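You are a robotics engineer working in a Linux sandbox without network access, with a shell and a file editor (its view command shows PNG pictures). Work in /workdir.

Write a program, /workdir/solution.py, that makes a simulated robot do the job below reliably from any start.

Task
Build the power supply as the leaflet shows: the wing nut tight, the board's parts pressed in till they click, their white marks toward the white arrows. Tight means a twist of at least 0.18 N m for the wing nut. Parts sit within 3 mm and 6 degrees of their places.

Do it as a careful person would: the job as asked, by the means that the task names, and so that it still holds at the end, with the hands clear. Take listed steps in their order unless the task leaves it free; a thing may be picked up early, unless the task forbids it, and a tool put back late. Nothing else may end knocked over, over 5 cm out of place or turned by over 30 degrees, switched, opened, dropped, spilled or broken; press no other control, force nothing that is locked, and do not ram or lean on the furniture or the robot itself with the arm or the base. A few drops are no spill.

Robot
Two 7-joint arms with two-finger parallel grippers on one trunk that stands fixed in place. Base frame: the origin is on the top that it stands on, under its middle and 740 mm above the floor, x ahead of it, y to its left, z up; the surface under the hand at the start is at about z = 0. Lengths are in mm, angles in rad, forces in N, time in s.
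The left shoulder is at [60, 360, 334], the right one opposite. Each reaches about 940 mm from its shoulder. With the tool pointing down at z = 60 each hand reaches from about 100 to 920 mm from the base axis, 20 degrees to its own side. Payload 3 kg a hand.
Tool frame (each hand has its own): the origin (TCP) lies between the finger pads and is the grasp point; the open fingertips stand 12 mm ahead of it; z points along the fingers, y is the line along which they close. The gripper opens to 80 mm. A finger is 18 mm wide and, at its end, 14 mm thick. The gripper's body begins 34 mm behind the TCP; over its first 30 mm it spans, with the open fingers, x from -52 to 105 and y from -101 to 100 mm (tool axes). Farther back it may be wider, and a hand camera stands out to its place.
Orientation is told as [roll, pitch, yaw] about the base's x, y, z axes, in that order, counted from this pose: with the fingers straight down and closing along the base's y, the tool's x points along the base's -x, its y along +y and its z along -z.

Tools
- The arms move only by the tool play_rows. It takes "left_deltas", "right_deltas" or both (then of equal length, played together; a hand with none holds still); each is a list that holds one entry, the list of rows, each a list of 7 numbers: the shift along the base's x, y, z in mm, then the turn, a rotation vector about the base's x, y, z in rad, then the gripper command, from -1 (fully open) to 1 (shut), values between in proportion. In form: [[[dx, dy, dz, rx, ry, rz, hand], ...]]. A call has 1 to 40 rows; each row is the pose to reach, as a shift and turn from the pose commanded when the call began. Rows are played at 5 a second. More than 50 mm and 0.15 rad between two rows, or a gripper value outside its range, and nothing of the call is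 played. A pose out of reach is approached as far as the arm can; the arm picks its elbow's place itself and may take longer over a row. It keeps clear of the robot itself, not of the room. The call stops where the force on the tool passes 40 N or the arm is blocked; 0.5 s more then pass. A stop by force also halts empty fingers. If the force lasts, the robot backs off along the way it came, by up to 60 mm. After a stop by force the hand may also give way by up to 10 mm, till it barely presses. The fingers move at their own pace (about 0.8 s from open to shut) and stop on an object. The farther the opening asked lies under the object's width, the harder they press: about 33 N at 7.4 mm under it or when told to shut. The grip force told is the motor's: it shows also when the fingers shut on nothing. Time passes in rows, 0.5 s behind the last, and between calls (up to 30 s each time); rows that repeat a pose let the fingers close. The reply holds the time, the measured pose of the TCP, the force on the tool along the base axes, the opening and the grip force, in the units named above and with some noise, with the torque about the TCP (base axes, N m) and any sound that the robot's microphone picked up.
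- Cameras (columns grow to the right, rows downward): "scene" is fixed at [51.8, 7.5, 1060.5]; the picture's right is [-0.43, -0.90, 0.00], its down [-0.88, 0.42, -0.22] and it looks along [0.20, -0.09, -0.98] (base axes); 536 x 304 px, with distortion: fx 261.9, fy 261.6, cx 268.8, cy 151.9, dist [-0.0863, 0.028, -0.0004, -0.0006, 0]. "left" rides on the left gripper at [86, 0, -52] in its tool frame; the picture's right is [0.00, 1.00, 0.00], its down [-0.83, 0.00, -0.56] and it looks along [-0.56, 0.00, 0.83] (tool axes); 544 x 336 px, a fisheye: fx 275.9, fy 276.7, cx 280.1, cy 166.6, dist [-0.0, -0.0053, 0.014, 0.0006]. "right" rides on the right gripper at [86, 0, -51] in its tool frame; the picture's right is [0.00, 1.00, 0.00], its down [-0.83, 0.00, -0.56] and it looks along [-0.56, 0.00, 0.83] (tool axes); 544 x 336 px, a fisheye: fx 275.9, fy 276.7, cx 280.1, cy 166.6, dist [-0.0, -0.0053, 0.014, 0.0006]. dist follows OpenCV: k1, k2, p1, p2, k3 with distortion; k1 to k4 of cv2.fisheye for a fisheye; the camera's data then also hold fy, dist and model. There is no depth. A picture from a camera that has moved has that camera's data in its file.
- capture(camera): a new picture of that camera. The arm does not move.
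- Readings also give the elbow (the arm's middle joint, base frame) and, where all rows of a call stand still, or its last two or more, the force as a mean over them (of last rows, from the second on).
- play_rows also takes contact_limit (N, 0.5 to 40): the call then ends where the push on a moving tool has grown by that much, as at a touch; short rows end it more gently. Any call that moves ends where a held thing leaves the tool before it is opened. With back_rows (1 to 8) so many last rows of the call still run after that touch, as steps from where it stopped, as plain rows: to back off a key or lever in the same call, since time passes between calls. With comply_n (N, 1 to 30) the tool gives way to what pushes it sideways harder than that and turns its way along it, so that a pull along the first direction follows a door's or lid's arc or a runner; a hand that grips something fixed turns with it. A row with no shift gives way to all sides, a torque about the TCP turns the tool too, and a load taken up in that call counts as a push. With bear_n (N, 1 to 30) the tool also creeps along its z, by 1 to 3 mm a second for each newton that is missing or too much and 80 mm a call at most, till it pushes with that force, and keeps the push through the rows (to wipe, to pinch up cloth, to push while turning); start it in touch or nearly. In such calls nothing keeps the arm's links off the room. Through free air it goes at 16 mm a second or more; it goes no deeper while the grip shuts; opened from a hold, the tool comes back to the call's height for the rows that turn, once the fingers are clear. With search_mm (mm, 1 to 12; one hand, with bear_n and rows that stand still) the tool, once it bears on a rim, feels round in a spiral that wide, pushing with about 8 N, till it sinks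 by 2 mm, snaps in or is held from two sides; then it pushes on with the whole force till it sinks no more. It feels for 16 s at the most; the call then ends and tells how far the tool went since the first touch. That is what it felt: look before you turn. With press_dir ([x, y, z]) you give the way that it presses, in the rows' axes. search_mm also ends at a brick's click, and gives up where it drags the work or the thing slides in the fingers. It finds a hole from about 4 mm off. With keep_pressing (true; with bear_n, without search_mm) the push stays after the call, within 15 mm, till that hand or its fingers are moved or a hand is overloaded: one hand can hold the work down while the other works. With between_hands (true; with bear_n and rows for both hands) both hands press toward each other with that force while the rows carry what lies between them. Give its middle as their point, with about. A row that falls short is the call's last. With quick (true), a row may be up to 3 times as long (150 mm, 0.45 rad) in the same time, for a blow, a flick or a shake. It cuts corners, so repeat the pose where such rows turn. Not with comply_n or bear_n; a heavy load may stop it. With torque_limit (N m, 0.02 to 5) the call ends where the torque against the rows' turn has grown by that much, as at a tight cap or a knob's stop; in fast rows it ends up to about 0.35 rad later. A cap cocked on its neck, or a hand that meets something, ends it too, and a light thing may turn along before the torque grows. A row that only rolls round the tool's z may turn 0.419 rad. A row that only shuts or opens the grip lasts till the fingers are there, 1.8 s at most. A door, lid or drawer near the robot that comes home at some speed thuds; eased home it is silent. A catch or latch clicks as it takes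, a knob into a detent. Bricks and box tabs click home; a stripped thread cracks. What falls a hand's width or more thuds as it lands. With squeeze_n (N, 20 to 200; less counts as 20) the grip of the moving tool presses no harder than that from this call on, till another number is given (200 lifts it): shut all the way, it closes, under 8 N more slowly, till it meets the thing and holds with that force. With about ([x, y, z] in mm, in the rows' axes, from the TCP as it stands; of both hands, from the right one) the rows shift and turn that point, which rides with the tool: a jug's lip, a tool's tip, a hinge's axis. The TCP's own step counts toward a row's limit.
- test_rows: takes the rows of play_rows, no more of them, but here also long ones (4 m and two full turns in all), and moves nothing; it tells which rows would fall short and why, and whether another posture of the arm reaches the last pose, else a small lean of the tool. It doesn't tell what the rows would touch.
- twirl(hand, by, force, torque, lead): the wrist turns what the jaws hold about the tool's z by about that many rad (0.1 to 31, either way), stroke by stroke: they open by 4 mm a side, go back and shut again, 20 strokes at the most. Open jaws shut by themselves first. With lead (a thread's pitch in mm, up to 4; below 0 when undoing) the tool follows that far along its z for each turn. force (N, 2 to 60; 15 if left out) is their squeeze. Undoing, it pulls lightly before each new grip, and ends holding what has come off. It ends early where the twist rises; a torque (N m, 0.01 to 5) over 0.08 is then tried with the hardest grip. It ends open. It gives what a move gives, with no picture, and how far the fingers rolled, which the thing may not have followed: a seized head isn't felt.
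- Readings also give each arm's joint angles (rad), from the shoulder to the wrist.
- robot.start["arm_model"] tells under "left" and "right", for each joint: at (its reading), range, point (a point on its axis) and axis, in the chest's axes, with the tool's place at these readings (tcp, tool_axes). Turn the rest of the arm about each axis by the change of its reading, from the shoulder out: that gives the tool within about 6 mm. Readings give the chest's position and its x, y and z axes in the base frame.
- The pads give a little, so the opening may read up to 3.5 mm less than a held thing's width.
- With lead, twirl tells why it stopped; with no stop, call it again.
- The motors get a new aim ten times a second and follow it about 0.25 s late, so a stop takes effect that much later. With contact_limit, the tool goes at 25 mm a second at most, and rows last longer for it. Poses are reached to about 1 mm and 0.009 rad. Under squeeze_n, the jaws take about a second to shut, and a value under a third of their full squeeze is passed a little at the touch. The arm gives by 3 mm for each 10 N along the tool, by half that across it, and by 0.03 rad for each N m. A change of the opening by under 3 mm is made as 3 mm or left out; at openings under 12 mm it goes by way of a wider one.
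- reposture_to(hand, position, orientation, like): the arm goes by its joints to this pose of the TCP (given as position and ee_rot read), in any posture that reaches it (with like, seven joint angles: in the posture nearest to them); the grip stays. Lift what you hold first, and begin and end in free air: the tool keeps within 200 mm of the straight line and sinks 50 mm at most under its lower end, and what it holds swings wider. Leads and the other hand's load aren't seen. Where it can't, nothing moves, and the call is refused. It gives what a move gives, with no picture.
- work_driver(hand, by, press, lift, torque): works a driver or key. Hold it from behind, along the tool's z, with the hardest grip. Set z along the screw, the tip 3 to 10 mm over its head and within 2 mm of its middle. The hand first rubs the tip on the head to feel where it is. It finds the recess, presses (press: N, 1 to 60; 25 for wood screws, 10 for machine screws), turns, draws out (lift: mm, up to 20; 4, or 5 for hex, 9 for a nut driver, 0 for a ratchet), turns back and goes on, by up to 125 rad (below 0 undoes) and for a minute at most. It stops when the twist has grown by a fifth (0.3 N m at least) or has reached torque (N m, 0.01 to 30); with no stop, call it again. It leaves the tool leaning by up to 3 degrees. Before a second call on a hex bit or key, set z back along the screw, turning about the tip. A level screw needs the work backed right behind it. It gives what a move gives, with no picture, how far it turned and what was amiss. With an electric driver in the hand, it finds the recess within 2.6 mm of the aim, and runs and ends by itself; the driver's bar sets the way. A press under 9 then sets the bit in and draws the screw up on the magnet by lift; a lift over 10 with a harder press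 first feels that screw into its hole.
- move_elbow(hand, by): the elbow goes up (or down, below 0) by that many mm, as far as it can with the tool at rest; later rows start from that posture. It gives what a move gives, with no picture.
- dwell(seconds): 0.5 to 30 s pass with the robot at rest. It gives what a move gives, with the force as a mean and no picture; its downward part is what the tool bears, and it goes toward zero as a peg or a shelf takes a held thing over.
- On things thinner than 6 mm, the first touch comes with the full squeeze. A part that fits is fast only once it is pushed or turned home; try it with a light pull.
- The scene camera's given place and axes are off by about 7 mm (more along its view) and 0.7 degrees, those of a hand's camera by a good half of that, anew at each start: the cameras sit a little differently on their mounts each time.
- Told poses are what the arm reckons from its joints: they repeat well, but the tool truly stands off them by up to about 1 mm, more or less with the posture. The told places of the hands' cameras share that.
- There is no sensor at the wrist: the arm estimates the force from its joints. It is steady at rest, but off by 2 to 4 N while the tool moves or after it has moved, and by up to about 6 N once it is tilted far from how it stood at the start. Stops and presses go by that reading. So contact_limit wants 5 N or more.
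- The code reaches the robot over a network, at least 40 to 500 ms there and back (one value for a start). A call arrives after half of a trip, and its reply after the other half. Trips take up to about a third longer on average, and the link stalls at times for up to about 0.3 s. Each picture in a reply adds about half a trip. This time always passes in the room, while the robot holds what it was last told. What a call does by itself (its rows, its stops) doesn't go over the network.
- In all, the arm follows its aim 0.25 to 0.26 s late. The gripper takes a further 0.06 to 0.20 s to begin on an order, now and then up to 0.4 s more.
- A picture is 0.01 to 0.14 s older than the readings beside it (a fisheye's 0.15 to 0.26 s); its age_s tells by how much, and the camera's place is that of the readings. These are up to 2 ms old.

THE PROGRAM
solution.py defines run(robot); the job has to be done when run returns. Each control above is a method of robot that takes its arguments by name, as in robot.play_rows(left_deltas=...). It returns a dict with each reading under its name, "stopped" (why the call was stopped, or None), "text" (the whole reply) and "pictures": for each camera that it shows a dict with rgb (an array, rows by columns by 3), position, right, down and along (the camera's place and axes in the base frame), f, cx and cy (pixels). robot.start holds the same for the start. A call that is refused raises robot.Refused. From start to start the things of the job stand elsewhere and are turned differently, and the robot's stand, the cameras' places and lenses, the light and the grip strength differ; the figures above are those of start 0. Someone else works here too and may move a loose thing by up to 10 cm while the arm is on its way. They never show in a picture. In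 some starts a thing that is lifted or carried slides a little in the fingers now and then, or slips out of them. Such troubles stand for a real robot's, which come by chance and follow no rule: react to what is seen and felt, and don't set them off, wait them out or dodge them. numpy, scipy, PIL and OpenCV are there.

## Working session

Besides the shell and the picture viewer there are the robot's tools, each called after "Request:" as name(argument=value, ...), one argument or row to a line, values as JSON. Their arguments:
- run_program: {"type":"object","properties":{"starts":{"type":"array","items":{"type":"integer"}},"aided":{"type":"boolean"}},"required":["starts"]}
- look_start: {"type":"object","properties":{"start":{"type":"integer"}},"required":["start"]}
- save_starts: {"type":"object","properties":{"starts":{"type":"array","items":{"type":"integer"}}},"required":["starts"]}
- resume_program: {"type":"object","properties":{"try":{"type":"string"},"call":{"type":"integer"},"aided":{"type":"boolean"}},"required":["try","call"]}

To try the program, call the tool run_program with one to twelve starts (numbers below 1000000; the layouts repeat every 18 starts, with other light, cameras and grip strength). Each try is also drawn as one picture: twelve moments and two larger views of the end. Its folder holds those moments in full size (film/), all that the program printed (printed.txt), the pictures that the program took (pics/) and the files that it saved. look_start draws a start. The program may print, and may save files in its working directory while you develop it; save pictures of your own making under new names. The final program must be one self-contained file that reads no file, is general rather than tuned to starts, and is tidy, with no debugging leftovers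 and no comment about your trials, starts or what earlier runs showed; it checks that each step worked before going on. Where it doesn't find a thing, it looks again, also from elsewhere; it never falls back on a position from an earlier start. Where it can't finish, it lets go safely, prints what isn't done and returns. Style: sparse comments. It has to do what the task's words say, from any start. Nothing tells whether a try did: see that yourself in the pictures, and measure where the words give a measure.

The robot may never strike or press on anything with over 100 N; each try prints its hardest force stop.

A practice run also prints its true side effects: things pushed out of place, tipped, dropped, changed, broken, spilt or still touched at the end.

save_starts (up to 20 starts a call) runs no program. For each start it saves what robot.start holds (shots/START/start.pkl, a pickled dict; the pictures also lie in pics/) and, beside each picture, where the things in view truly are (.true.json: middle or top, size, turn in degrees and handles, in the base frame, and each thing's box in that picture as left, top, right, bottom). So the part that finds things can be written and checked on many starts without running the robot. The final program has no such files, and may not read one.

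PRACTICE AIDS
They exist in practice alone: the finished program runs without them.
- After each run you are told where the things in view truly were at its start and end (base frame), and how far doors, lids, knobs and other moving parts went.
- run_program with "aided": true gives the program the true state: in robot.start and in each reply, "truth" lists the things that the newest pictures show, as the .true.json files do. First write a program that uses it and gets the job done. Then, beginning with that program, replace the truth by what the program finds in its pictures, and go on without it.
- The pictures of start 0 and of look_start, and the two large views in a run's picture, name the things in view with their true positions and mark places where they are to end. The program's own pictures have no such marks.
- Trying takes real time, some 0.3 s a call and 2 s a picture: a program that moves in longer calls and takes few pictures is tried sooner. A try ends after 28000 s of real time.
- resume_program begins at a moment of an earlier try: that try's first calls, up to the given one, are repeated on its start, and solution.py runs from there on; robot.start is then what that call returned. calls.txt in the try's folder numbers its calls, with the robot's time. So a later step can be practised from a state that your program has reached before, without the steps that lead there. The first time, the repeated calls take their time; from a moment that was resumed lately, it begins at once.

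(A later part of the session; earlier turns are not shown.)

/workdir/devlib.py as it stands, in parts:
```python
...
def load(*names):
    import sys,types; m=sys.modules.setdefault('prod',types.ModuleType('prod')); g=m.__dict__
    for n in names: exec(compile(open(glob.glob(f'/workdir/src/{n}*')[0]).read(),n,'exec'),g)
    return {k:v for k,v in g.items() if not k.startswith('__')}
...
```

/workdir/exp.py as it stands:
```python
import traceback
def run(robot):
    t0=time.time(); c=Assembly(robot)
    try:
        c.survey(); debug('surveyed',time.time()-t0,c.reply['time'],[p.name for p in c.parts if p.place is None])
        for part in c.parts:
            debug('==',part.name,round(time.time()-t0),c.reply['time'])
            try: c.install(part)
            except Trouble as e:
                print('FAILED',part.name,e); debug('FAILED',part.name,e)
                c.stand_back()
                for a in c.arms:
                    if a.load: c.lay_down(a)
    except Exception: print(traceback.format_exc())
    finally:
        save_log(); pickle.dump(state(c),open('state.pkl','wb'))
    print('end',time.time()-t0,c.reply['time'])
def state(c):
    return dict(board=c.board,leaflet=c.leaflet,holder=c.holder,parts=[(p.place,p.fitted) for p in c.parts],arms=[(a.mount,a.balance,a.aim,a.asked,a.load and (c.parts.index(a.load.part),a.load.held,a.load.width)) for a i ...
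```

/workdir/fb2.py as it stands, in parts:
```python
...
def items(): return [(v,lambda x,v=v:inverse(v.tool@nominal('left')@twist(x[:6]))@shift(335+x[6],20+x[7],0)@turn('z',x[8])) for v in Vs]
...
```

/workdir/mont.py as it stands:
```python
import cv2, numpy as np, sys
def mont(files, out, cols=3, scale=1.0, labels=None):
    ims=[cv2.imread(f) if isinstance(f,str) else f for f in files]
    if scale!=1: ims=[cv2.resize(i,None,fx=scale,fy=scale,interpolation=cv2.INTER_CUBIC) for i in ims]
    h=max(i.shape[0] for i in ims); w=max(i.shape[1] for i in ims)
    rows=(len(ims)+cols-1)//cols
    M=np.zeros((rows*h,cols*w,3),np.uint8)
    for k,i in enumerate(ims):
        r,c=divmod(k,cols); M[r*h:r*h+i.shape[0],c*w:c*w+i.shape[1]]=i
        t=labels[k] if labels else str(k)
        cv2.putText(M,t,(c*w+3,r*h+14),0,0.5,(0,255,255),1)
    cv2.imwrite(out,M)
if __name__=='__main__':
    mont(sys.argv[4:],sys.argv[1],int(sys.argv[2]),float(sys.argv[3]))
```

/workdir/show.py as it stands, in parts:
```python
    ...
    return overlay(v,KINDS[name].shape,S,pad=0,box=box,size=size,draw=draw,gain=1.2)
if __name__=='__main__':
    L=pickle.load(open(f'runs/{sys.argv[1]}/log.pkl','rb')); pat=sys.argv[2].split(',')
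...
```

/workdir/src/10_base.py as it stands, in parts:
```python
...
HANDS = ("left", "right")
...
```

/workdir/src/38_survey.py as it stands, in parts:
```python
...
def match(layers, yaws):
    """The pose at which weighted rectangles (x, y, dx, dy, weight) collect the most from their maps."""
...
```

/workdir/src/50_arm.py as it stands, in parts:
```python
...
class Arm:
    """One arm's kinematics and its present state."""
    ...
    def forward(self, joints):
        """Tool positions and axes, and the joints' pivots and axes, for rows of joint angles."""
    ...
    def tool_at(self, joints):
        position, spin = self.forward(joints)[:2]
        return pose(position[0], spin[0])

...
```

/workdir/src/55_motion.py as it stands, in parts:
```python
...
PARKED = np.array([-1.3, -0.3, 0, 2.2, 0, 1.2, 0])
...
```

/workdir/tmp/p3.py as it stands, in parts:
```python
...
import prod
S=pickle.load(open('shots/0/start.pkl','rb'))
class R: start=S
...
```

```bash
cd /workdir && for s in 1 2 3 5 8 14; do echo "--- $s"; grep "==\|TROUBLE\|FAILED\|SLIPPED" runs/018_start$s/dbg.txt | cut -c5-70 | uniq -c | awk '{$1=$1};1' | head -70 | tr '\n' ';' | cut -c1-2600; echo; done
```

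```text
--- 1
1 == seat 75 91.7;1 == toroid 100 150.3;1 == disc 128 201.2;1 == nut 161 254.1;1 TROUBLE nut it has slid in the jaws;

--- 2
1 == seat 81 103.1;1 == toroid 104 161.0;1 == disc 128 204.7;1 == nut 151 250.4;

--- 3
1 == seat 79 88.0;2 TROUBLE seat the arm met something on its way;1 TROUBLE seat no hand gets a view of it;2 TROUBLE seat the arm met something on its way;1 TROUBLE seat no hand gets a view of it;7 TROUBLE seat the arm met something on its way;1 TROUBLE seat no hand gets a view of it;3 TROUBLE seat the arm met something on its way;1 TROUBLE seat no hand gets a view of it;6 TROUBLE seat the arm met something on its way;1 FAILED seat the arm met something on its way;1 == toroid 693 2282.6;1 == disc 719 2336.1;1 == nut 743 2383.3;1 SLIPPED ['stops so far: 20, the hardest at 40 N', 'stopped (left h;1 TROUBLE nut it slipped out of the jaws;4 TROUBLE nut it has slid in the jaws;1 SLIPPED ['stops so far: 20, the hardest at 40 N', 'stopped in row;1 TROUBLE nut it slipped out of the jaws;1 FAILED nut it slipped out of the jaws;1 == capacitor 1010 2894.2;1 == capacitor 1057 2985.8;24 TROUBLE capacitor no hand gets a view of it;1 FAILED capacitor no hand gets a view of it;1 == card 1109 2992.9;2 TROUBLE card the hand does not get above its socket;1 == sink 1144 3080.8;1 TROUBLE sink it is not where it was;1 TROUBLE sink no hand gets at it;1 TROUBLE sink it is not where it was;1 TROUBLE sink it has gone;5 TROUBLE sink it is not where it was;1 TROUBLE sink it has gone;1 TROUBLE sink it is not where it was;1 TROUBLE sink it has gone;2 TROUBLE sink it is not where it was;1 FAILED sink it is not where it was;1 == fuse 1537 3837.8;1 == relay 1576 3928.8;1 == knob 1614 4006.0;1 == plug 1644 4064.2;

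--- 5
1 == seat 81 95.3;1 == toroid 144 293.9;1 TROUBLE toroid it is not where it was;1 == disc 215 426.9;1 == nut 249 488.1;3 TROUBLE nut it has slid in the jaws;1 FAILED nut it has slid in the jaws;1 == capacitor 496 976.5;1 == capacitor 549 1081.1;1 TROUBLE capacitor no hand gets a view of it;4 TROUBLE capacitor the hand does not get above it;1 TROUBLE capacitor the fingers did not get round it;1 == card 874 2061.4;2 TROUBLE card the hand does not get above it;1 == sink 941 2278.2;1 TROUBLE sink it has gone;1 TROUBLE sink it has slid in the jaws;1 TROUBLE sink the jaws did not close on it as they should;1 TROUBLE sink the fingers did not get round it;2 TROUBLE sink it is not where it was;1 TROUBLE sink the fingers did not get round it;1 TROUBLE sink it is not where it was;1 TROUBLE sink the fingers did not get round it;2 TROUBLE sink it is not where it was;1 TROUBLE sink it has gone;1 TROUBLE sink it has slid in the jaws;1 FAILED sink it has slid in the jaws;1 == fuse 1335 3048.2;1 == relay 1364 3117.1;1 == knob 1410 3210.7;1 == plug 1517 3403.3;

--- 8
1 == seat 76 85.5;24 TROUBLE seat no hand gets a view of it;1 FAILED seat no hand gets a view of it;1 == toroid 134 106.8;1 == disc 165 186.2;1 TROUBLE disc it has slid in the jaws;1 SLIPPED [] [424.7 193.7 159. ];1 TROUBLE disc it slipped out of the jaws;1 == nut 335 456.5;1 TROUBLE nut it has slid in the jaws;1 TROUBLE nut the hand does not get above its socket;

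--- 14
1 == seat 67 79.1;1 TROUBLE seat it has slid in the jaws;1 == toroid 108 163.4;1 == disc 140 215.3;1 == nut 170 259.1;1 TROUBLE nut it has gone;1 TROUBLE nut it is not where it was;2 TROUBLE nut it has slid in the jaws;
```

```bash
cd /workdir && awk '/== seat/,/== toroid/' runs/018_start3/dbg.txt | cut -c1-260 | head -50; awk '/== seat/,/== toroid/' runs/018_start3/dbg.txt | grep "reposture off" | cut -c1-250 | sort | uniq | head -20
```

```text
  . == seat 79 88.0
  . refused left [-0.47 -0.07  1.    2.81 -1.78 -0.06 -1.18] [-1.18 -0.2   1.53  2.94 -2.46 -0.31 -0.92]
  . refused left [-0.78 -0.13  1.22  2.88 -2.09 -0.18 -1.09] [-1.18 -0.2   1.53  2.94 -2.46 -0.31 -0.92]
  . refused left [-0.78 -0.13  1.22  2.88 -2.09 -0.18 -1.09] [-1.18 -0.2   1.53  2.94 -2.46 -0.31 -0.92]
  . refused left [-0.99 -0.17  1.37  2.91 -2.26 -0.25 -1.03] [-1.18 -0.2   1.53  2.94 -2.46 -0.31 -0.92]
  . refused left [-0.99 -0.17  1.37  2.91 -2.26 -0.25 -1.03] [-1.18 -0.2   1.53  2.94 -2.46 -0.31 -0.92]
  . refused left [-0.99 -0.17  1.37  2.91 -2.26 -0.25 -1.03] [-1.08 -0.19  1.45  2.92 -2.36 -0.28 -0.98]
  . refused left [-0.99 -0.17  1.37  2.91 -2.26 -0.25 -1.03] [-1.12 -0.18  1.54  2.92 -2.56 -0.29 -1.36]
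  . refused left [-0.99 -0.17  1.37  2.91 -2.26 -0.25 -1.03] [-1.05 -0.18  1.46  2.92 -2.41 -0.27 -1.2 ]
  . refused left [-0.99 -0.17  1.37  2.91 -2.26 -0.25 -1.03] [-1.12 -0.18  1.54  2.92 -2.56 -0.29 -1.36]
  . refused left [-0.99 -0.17  1.37  2.91 -2.26 -0.25 -1.03] [-1.05 -0.18  1.46  2.92 -2.41 -0.27 -1.2 ]
  . refused left [-0.99 -0.17  1.37  2.91 -2.26 -0.25 -1.03] [-1.12 -0.18  1.54  2.92 -2.56 -0.29 -1.36]
  . refused left [-0.99 -0.17  1.37  2.91 -2.26 -0.25 -1.03] [-1.05 -0.18  1.46  2.92 -2.41 -0.27 -1.2 ]
  . refused left [-0.99 -0.17  1.37  2.91 -2.26 -0.25 -1.03] [-1.34 -0.11  1.73  2.9  -2.7  -0.28 -0.04]
  . refused left [-0.99 -0.17  1.37  2.91 -2.26 -0.25 -1.03] [-1.17 -0.14  1.55  2.91 -2.48 -0.26 -0.54]
  . refused left [-0.99 -0.17  1.37  2.91 -2.26 -0.25 -1.03] [-1.34 -0.11  1.73  2.9  -2.7  -0.28 -0.04]
  . refused left [-0.99 -0.17  1.37  2.91 -2.26 -0.25 -1.03] [-1.17 -0.14  1.55  2.91 -2.48 -0.26 -0.54]
  . refused left [-0.99 -0.17  1.37  2.91 -2.26 -0.25 -1.03] [-1.34 -0.11  1.73  2.9  -2.7  -0.28 -0.04]
  . refused left [-0.99 -0.17  1.37  2.91 -2.26 -0.25 -1.03] [-1.17 -0.14  1.55  2.91 -2.48 -0.26 -0.54]
  . refused right [ 0.2   0.08  0.51  2.18 -0.12  1.49 -0.2 ] [ 0.93  0.65  0.43  1.89 -0.39  0.66 -0.46]
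  . refused right [ 0.56  0.37  0.47  2.03 -0.25  1.08 -0.34] [ 0.93  0.65  0.43  1.89 -0.39  0.66 -0.46]
  . refused right [ 0.56  0.37  0.47  2.03 -0.25  1.08 -0.34] [ 0.93  0.65  0.43  1.89 -0.39  0.66 -0.46]
  . refused right [ 0.74  0.51  0.46  1.96 -0.33  0.88 -0.4 ] [ 0.93  0.65  0.43  1.89 -0.39  0.66 -0.46]
  . refused right [ 0.74  0.51  0.46  1.96 -0.33  0.88 -0.4 ] [ 0.93  0.65  0.43  1.89 -0.39  0.66 -0.46]
  . refused right [ 0.83  0.58  0.45  1.92 -0.36  0.78 -0.43] [ 0.93  0.65  0.43  1.89 -0.39  0.66 -0.46]
  . refused right [-0.03  0.91  1.33  2.17 -1.29  1.06 -0.23] [ 0.35  1.16  1.19  1.81 -1.22  1.1  -0.05]
  . refused right [ 0.18  0.99  1.22  1.99 -1.21  1.04 -0.16] [ 0.35  1.16  1.19  1.81 -1.22  1.1  -0.05]
  . refused right [ 0.18  0.99  1.22  1.99 -1.21  1.04 -0.16] [ 0.35  1.16  1.19  1.81 -1.22  1.1  -0.05]
  . refused right [ 0.28  1.04  1.18  1.9  -1.19  1.04 -0.12] [ 0.35  1.16  1.19  1.81 -1.22  1.1  -0.05]
  . refused right [ 0.28  1.04  1.18  1.9  -1.19  1.04 -0.12] [ 0.35  1.16  1.19  1.81 -1.22  1.1  -0.05]
  . refused right [ 0.34  1.06  1.14  1.85 -1.16  1.03 -0.1 ] [ 0.35  1.16  1.19  1.81 -1.22  1.1  -0.05]
  . refused right [ 0.28  0.76  0.83  1.73 -0.29  1.32 -0.75] [ 0.8   0.71  0.58  1.85 -0.51  0.73 -1.01]
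  . refused right [ 0.54  0.74  0.71  1.79 -0.41  1.02 -0.87] [ 0.8   0.71  0.58  1.85 -0.51  0.73 -1.01]
  . refused right [ 0.54  0.74  0.71  1.79 -0.41  1.02 -0.87] [ 0.8   0.71  0.58  1.85 -0.51  0.73 -1.01]
  . refused right [ 0.67  0.72  0.64  1.82 -0.46  0.87 -0.94] [ 0.8   0.71  0.58  1.85 -0.51  0.73 -1.01]
  . refused right [ 0.67  0.72  0.64  1.82 -0.46  0.87 -0.94] [ 0.8   0.71  0.58  1.85 -0.51  0.73 -1.01]
  . refused right [ 0.74  0.72  0.61  1.84 -0.49  0.8  -0.97] [ 0.8   0.71  0.58  1.85 -0.51  0.73 -1.01]
  . refused right [-2.77 -1.01 -2.04  1.24 -0.21  0.1  -0.83] [-2.74 -1.08 -2.03  1.79 -1.11  1.04 -0.72]
  . refused right [-2.75 -1.04 -2.05  1.52 -0.65  0.56 -0.78] [-2.74 -1.08 -2.03  1.79 -1.11  1.04 -0.72]
  . refused right [-2.75 -1.04 -2.05  1.52 -0.65  0.56 -0.78] [-2.74 -1.08 -2.03  1.79 -1.11  1.04 -0.72]
  . refused right [-2.73 -1.04 -2.06  1.66 -0.85  0.78 -0.76] [-2.74 -1.08 -2.03  1.79 -1.11  1.04 -0.72]
  . refused right [-2.73 -1.04 -2.06  1.66 -0.85  0.78 -0.76] [-2.74 -1.08 -2.03  1.79 -1.11  1.04 -0.72]
  . refused right [-2.72 -1.04 -2.07  1.73 -0.95  0.89 -0.75] [-2.74 -1.08 -2.03  1.79 -1.11  1.04 -0.72]
  . reposture off right stopped (right hand): the force on the tool passed its limit at 40 N (the readings are from after the stop); the commanded pose is now the measured one (298.17005136576415, 30.46599195367548) [-0.28 -0.11  0.04 -0.33 -0.04 -0.1   0.05] 
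  . TROUBLE seat the arm met something on its way
  . refused right [-2.32 -0.24 -1.25  0.6  -1.26  1.41 -0.51] [-1.81 -0.27 -0.62  1.4  -0.63  1.3  -0.26]
  . refused right [-2.32 -0.24 -1.25  0.6  -1.26  1.41 -0.51] [-2.06 -0.26 -0.93  1.   -0.95  1.36 -0.38]
  . refused right [-2.32 -0.24 -1.25  0.6  -1.26  1.41 -0.51] [-1.81 -0.27 -0.62  1.4  -0.63  1.3  -0.26]
  . refused right [-2.32 -0.24 -1.25  0.6  -1.26  1.41 -0.51] [-2.06 -0.26 -0.93  1.   -0.95  1.36 -0.38]
  . refused right [-2.32 -0.24 -1.25  0.6  -1.26  1.41 -0.51] [-1.81 -0.27 -0.62  1.4  -0.63  1.3  -0.26]
  . reposture off left None (0.15190137599847328, 0.29713991458752953) [-0.18 -0.02  0.22  0.04 -0.16 -0.01  0.19] [ 2.21 -0.04 -1.54  2.89  2.32 -0.2   0.06]
  . reposture off left None (0.3504870503383196, 0.09599449795112412) [ 0.33 -0.   -0.33 -0.    0.    0.    0.  ] [-1.18  0.    1.37  2.79 -2.71 -0.3  -0.3 ]
  . reposture off left None (0.42408389817986164, 0.10459843002841689) [ 0.31 -0.01 -0.33 -0.01 -0.06  0.    0.05] [-0.58  0.02  1.1   2.88 -0.52 -0.27  0.47]
  . reposture off left None (0.5173500424333954, 0.09195334642789786) [-0.15 -0.07 -0.13  0.01 -1.32 -0.    1.14] [-0.69 -0.13  1.25  2.59  0.69 -0.19 -0.25]
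  . reposture off left None (0.6026193727510499, 0.26480237558275066) [-0.97 -0.    0.94 -0.01  0.08  0.01 -0.11] [ 0.96 -0.02 -0.23  2.88  2.66 -0.25  0.57]
  . reposture off left None (0.6342090520147516, 0.17515451239522256) [-0.33  0.01  0.34  0.   -0.03 -0.    0.04] [ 0.32  0.01  0.49  2.88  2.49 -0.27  0.04]
  . reposture off left None (0.6450362789165349, 0.3477880124112851) [ 0.3  -0.01 -0.31 -0.01  0.03  0.01 -0.03] [-0.59  0.02  1.23  2.67  1.85 -0.37 -0.26]
  . reposture off left None (0.6770753000024216, 0.32930846392399904) [ 0.34 -0.01 -0.32  0.01 -0.08  0.    0.1 ] [ 0.79 -0.04  0.01  2.84  2.65 -0.28  0.22]
  . reposture off left None (0.677198744168301, 0.2035351522226593) [-0.03  0.02 -0.03 -0.01 -0.25 -0.    0.2 ] [ 1.87  0.09 -1.32  2.86 -0.09 -0.17 -0.2 ]
  . reposture off left None (0.7040133360546746, 0.4075274631630692) [ 0.57  0.03 -0.56 -0.02  0.07 -0.01 -0.08] [-0.88 -0.03  1.38  2.46  0.88 -0.48 -0.43]
  . reposture off left None (0.7084626647553721, 0.3610547544170156) [-0.38  0.    0.36  0.01  0.06 -0.01 -0.07] [ 0.51 -0.04 -0.47  2.92 -2.2  -0.28 -1.12]
  . reposture off left None (0.7309925933274161, 0.13711098374884614) [ 0.27 -0.   -0.27  0.   -0.01  0.    0.01] [-0.9   0.    1.01  2.67  1.74  0.2   0.48]
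  . reposture off left None (0.7327739516196339, 0.2755375392097513) [-0.22 -0.    0.22  0.   -0.02  0.    0.02] [ 0.2   0.03  0.5   2.87  2.66 -0.23  0.53]
  . reposture off left None (0.7821316949888425, 0.1467048361678837) [ 0.24 -0.01 -0.21 -0.01  0.14  0.   -0.13] [ 1.98 -0.01 -1.32  2.68  0.18 -0.21  0.37]
  . reposture off left None (0.7896669135072049, 0.21841597771295604) [ 0.9   0.01 -0.88 -0.01 -0.07  0.01  0.09] [-0.61 -0.02  0.92  2.84 -2.54 -0.26 -0.09]
  . reposture off left None (0.8587534695783681, 0.21859985647059949) [ 0.25  0.01 -0.25  0.   -0.   -0.01 -0.  ] [-0.83 -0.02  0.91  2.66  1.82  0.21  0.37]
  . reposture off left None (0.8733694019900728, 0.18229994644506983) [-0.83 -0.    0.82  0.    0.01 -0.   -0.02] [ 1.42 -0.   -0.69  2.78 -2.61 -0.35 -0.74]
  . reposture off left None (1.0114786312156292, 0.2803165269509927) [ 0.77 -0.   -0.75 -0.   -0.04  0.    0.06] [ 0.22 -0.01  0.13  2.89 -2.55 -0.24 -0.68]
  . reposture off left None (1.133482354402794, 0.3963175768833491) [ 0.26  0.01 -0.25 -0.    0.02 -0.01 -0.01] [-0.83 -0.02  0.91  2.66  1.82  0.21  0.37]
  . reposture off left None (1.1568975473053669, 0.13024330306971357) [ 0.23  0.01 -0.22 -0.01  0.07 -0.   -0.07] [-0.83 -0.01  1.47  2.82  0.76 -0.29  0.24]
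```

View /workdir/runs/018_start3/film.png

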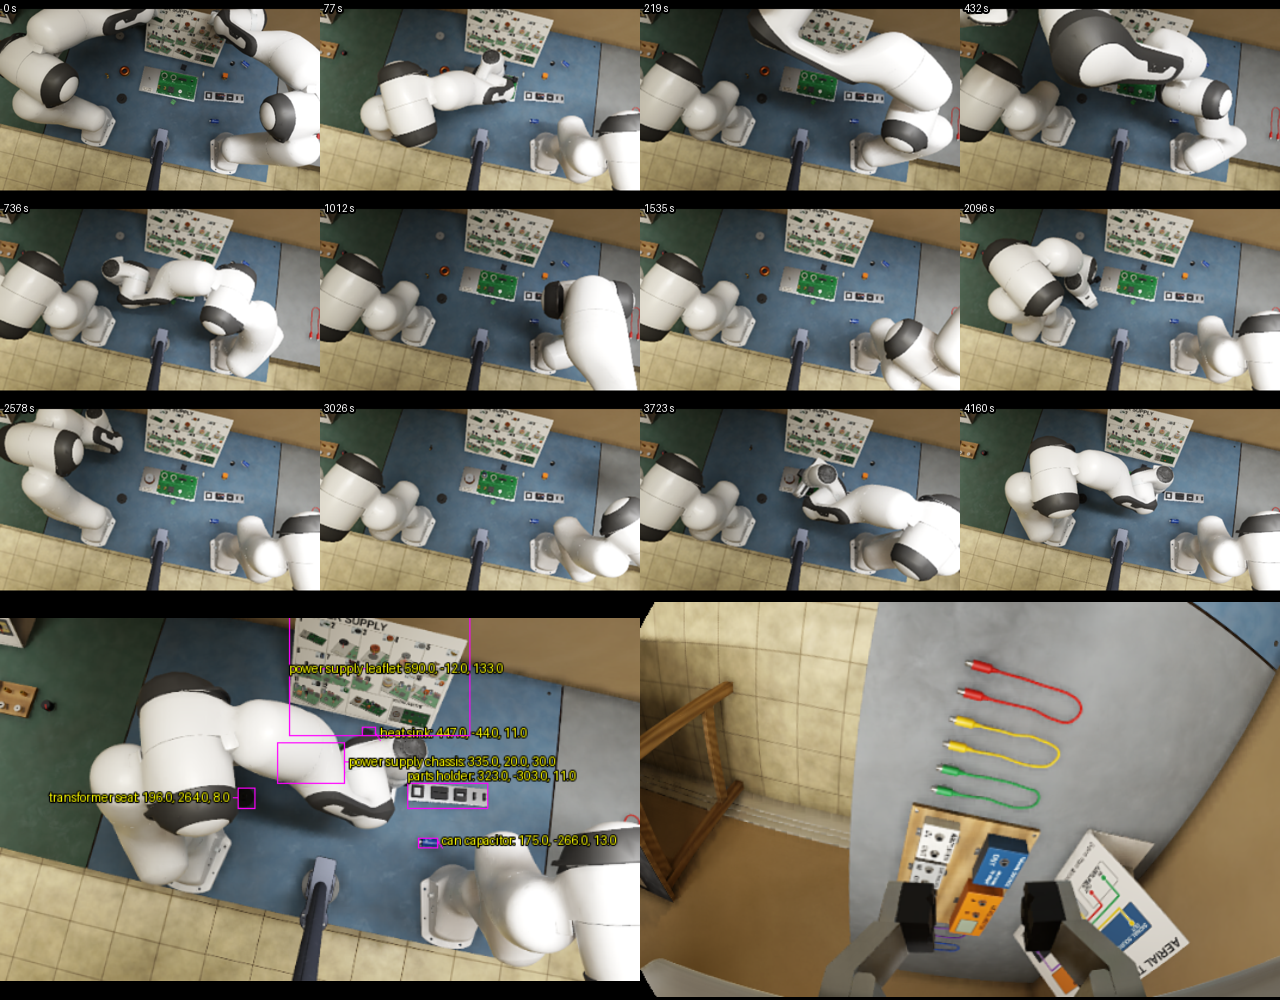

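```bash
cd /workdir && grep -h "would\|posture" runs/016_start0/printed.txt runs/017_start0/printed.txt runs/015_start0/printed.txt | cut -c1-330 | awk 'NR%25==1' | head -12; grep -h "refused" runs/014_start5/dbg.txt | cut -c1-260 | awk '{$1=$1};1' | sed 's/\[.*//' | sort | uniq -c | sort -rn | head -5
cat > tmp/geo.py <<'E'
import sys,re; sys.path.insert(0,'/workdir')
from devlib import *
S=pickle.load(open('shots/0/start.pkl','rb'))
arms={h:Arm(h,S) for h in HANDS}
def frames(arm,joints):
    joints=np.atleast_2d(joints)
    spin, offset = np.tile(np.eye(3), (len(joints), 1, 1)), np.zeros((len(joints), 3)); out=[(spin,offset)]
    for j, cross in enumerate(arm.crosses):
        piv=spin @ arm.pivots[j] + offset
        angle = (joints[:, j] - arm.rest[j])[:, None, None]
        spin = spin @ (np.eye(3) + np.sin(angle) * cross + (1 - np.cos(angle)) * (cross @ cross))
        offset = piv - spin @ arm.pivots[j]; out.append((spin,offset))
    return out
def hull(P,r,n=5):
    P=np.array(P,float); k=len(P)
    W=np.array([w for w in np.ndindex(*[n+1]*k) if sum(w)==n])/n
    return np.c_[W@P,W@(np.ones(k)*r)]
LINKS={0:np.vstack([hull([(0,0,20),(0,0,90),(-95,0,50)],[70,58,58],3)]),
 1:hull([(0,0,165),(0,0,333),(0,-78,333)],[56,56,56]),
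 2:hull([(0,0,333),(0,78,333),(0,0,500)],[56,56,56]),
 3:hull([(0,0,555),(82.5,0,649),(82.5,60,649)],[56,56,56],3),
 4:hull([(82.5,0,649),(82.5,-60,649),(0,0,745)],[56,56,56],3),
 5:np.vstack([hull([(0,0,800),(0,12,860)],[56,52],2),hull([(0,70,870),(0,88,950),(0,88,1033)],[32,34,46],4)]),
 6:np.vstack([hull([(0,10,1033),(0,-10,1033),(-88,0,1045),(-88,0,990)],[48,48,45,45],3)]),
 7:hull([(-88,0,1112)],[46],1)}
def balls(arm,q):
    F=frames(arm,q); Z=frames(arm,np.zeros(7)); out={}
    for j,B in LINKS.items():
        rest=(B[:,:3]+(*arm.shoulder[:2],0)-Z[j][1][0])@Z[j][0][0]
        out[j]=(rest@F[j][0].transpose(0,2,1)+F[j][1][:,None],B[:,3])
    p,R=arm.forward(q)[:2]
    H=np.array([(0,y,z,27) for y in np.linspace(-80,80,7) for z in (-53,-82)]+[(0,0,-110,40)],float)
    out['h']=(p[:,None]+H[:,:3]@R.transpose(0,2,1),H[:,3])
    H=np.array([(50,0,-70,16),(88,0,-51,19)],float); out['c']=(p[:,None]+H[:,:3]@R.transpose(0,2,1),H[:,3])
    H=np.array([(0,s*y,z,14) for s in (-1,1) for y,z in ((47,2),(55,-20))],float); out['f']=(p[:,None]+H[:,:3]@R.transpose(0,2,1),H[:,3])
    return out
def dist(a,b): return (np.linalg.norm(a[0][:,:,None]-b[0][:,None],axis=-1)-a[1][:,None]-b[1]).min((1,2))
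def table(hand,Q,Qo=None):
    A=balls(arms[hand],Q); B=balls(arms[HANDS[1-HANDS.index(hand)]],PARKED if Qo is None else Qo); T={}
    for i in (0,1,2,3):
        for j in (4,5,6,7,'h','c','f'):
            if not(j==4 and i>1) and not (j==5 and i==3): T[f'{i}-{j}']=dist(A[i],A[j])
    for j in ('h','c'): T[f'5-{j}']=dist(A[5],A[j])
    for i in (0,1,2,3,4):
        for j in (4,5,6,7,'h','c','f'): T[f'o{i}-{j}']=dist(B[i],A[j])
    return T
if __name__=='__main__':
    for h in HANDS: print(arms[h].forward(np.zeros(7))[2][0].round(), arms[h].tool_at(np.zeros(7))[:3].round(2))
    R={h:set() for h in HANDS}; G={h:set() for h in HANDS}
    for f in glob.glob('runs/018_*/dbg.txt'):
        for l in open(f):
            m=re.match(r'\s*\. refused (\w+) \[(.*?)\] \[(.*?)\]',l)
            if m: G[m[1]].add(tuple(map(float,m[2].split()))); R[m[1]].add(tuple(map(float,m[3].split())))
    for h in HANDS:
        for name,D in (('ok',G),('refused',R)):
            Q=np.array(sorted(D[h])); T=table(h,Q); K=list(T); M=np.array([T[k] for k in K]).T
            print(h,name,len(Q),np.percentile(M.min(1),[0,5,25,50,75,95]).round())
            print('   ',{K[k]:(int((M.argmin(1)==k).sum()),np.percentile(M[M.argmin(1)==k,k],[0,25,50,75,100]).round().astype(int).tolist()) for k in np.unique(M.argmin(1))})
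E
python tmp/geo.py
```

```text
own 0 0 True [-1.28  0.22  1.43  2.68  2.65 -0.48 -2.54] [(6, "the arm would meet the robot's body"), (6, "the arm would meet the robot's body")] r=260-10*row
    958 . refused it found no way there; nothing moved 
[[  60.  360.  334.]
 [  60.  360.  334.]
 [  60.  360.  650.]
 [ 143.  360.  650.]
 [  60.  360. 1034.]
 [  60.  360. 1034.]
 [ -28.  360. 1141.]] [[   1.     -0.     -0.    -28.04]
 [   0.      1.      0.    359.83]
 [   0.     -0.      1.   1240.98]]
[[  60. -360.  334.]
 [  60. -360.  334.]
 [  60. -360.  650.]
 [ 143. -360.  650.]
 [  60. -360. 1034.]
 [  60. -360. 1034.]
 [ -28. -360. 1141.]] [[   1.     -0.      0.    -27.88]
 [   0.      1.     -0.   -360.11]
 [  -0.      0.      1.   1240.92]]
left ok 264 [-14.  17.  32.  61.  72.  73.]
    {'1-5': (18, [-14, 20, 37, 44, 67]), '1-6': (58, [13, 24, 30, 46, 71]), '2-5': (11, [0, 18, 32, 45, 54]), '2-6': (32, [16, 24, 31, 48, 72]), '5-h': (130, [60, 72, 72, 73, 73]), 'o2-6': (6, [23, 30, 39, 52, 66]), 'o2-7': (1, [33, 33, 33, 33, 33]), 'o2-h': (1, [22, 22, 22, 22, 22]), 'o2-c': (5, [33, 35, 59, 65, 65]), 'o3-6': (2, [54, 56, 57, 59, 60])}
left refused 189 [ 1.  3.  7. 14. 63. 73.]
    {'1-6': (72, [1, 6, 13, 61, 71]), '1-h': (1, [34, 34, 34, 34, 34]), '2-6': (46, [1, 5, 9, 12, 67]), '5-h': (34, [61, 72, 72, 73, 73]), 'o1-c': (6, [53, 55, 58, 59, 59]), 'o2-6': (24, [5, 9, 11, 32, 70]), 'o2-7': (5, [4, 21, 32, 44, 46]), 'o2-h': (1, [24, 24, 24, 24, 24])}
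right ok 398 [ 2. 21. 39. 61. 67. 73.]
    {'1-5': (20, [2, 16, 30, 40, 72]), '1-6': (16, [17, 25, 32, 40, 64]), '2-5': (15, [12, 22, 40, 50, 67]), '2-6': (4, [29, 32, 42, 51, 53]), '5-h': (217, [60, 62, 66, 72, 73]), 'o1-5': (2, [39, 42, 44, 47, 50]), 'o1-6': (76, [13, 27, 35, 47, 68]), 'o1-7': (23, [19, 30, 40, 48, 55]), 'o1-h': (18, [17, 32, 44, 53, 71]), 'o1-f': (1, [60, 60, 60, 60, 60]), 'o2-5': (1, [61, 61, 61, 61, 61]), 'o4-5': (1, [45, 45, 45, 45, 45]), 'o4-6': (2, [61, 62, 63, 63, 64]), 'o4-h': (2, [57, 58, 58, 59, 59])}
right refused 230 [-29.  -5.   5.  10.  21.  72.]
    {'1-5': (18, [-29, -19, -5, -3, 10]), '1-6': (11, [11, 12, 12, 16, 17]), '2-5': (11, [-24, -8, 7, 12, 22]), '2-6': (4, [11, 11, 13, 14, 15]), '5-h': (49, [60, 63, 65, 72, 73]), 'o1-6': (122, [0, 5, 8, 10, 25]), 'o1-7': (10, [1, 2, 11, 17, 18]), 'o1-h': (5, [-4, 1, 21, 23, 24])}
```

```bash
cd /workdir && ls && wc -l src/*.py exp.py && cat mk.sh
```

```text
ba.py
cam0.py
chk.py
dbg.txt
dev.py
devlib.py
exp.py
expbase.py
fb2.py
fitboard.py
fitparts.py
kin0.py
kin1.py
mk.sh
mont.py
old
parts0.py
pics
runs
shots
show.py
solution.py
src
start0
tmp
    78 src/10_base.py
    22 src/15_debug.py
   113 src/20_shape.py
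    71 src/25_models.py
   140 src/27_parts.py
   156 src/30_view.py
    57 src/32_search.py
    28 src/34_calib.py
   110 src/36_locate.py
   160 src/38_survey.py
   103 src/45_grasp.py
   101 src/50_arm.py
   242 src/55_motion.py
   152 src/60_bench.py
   219 src/70_looking.py
   234 src/75_handling.py
   150 src/80_fitting.py
    19 exp.py
  2155 total
#!/bin/sh
cd /workdir; cat src/[0-8]*.py "$@" > solution.py; python -c "import solution"
```

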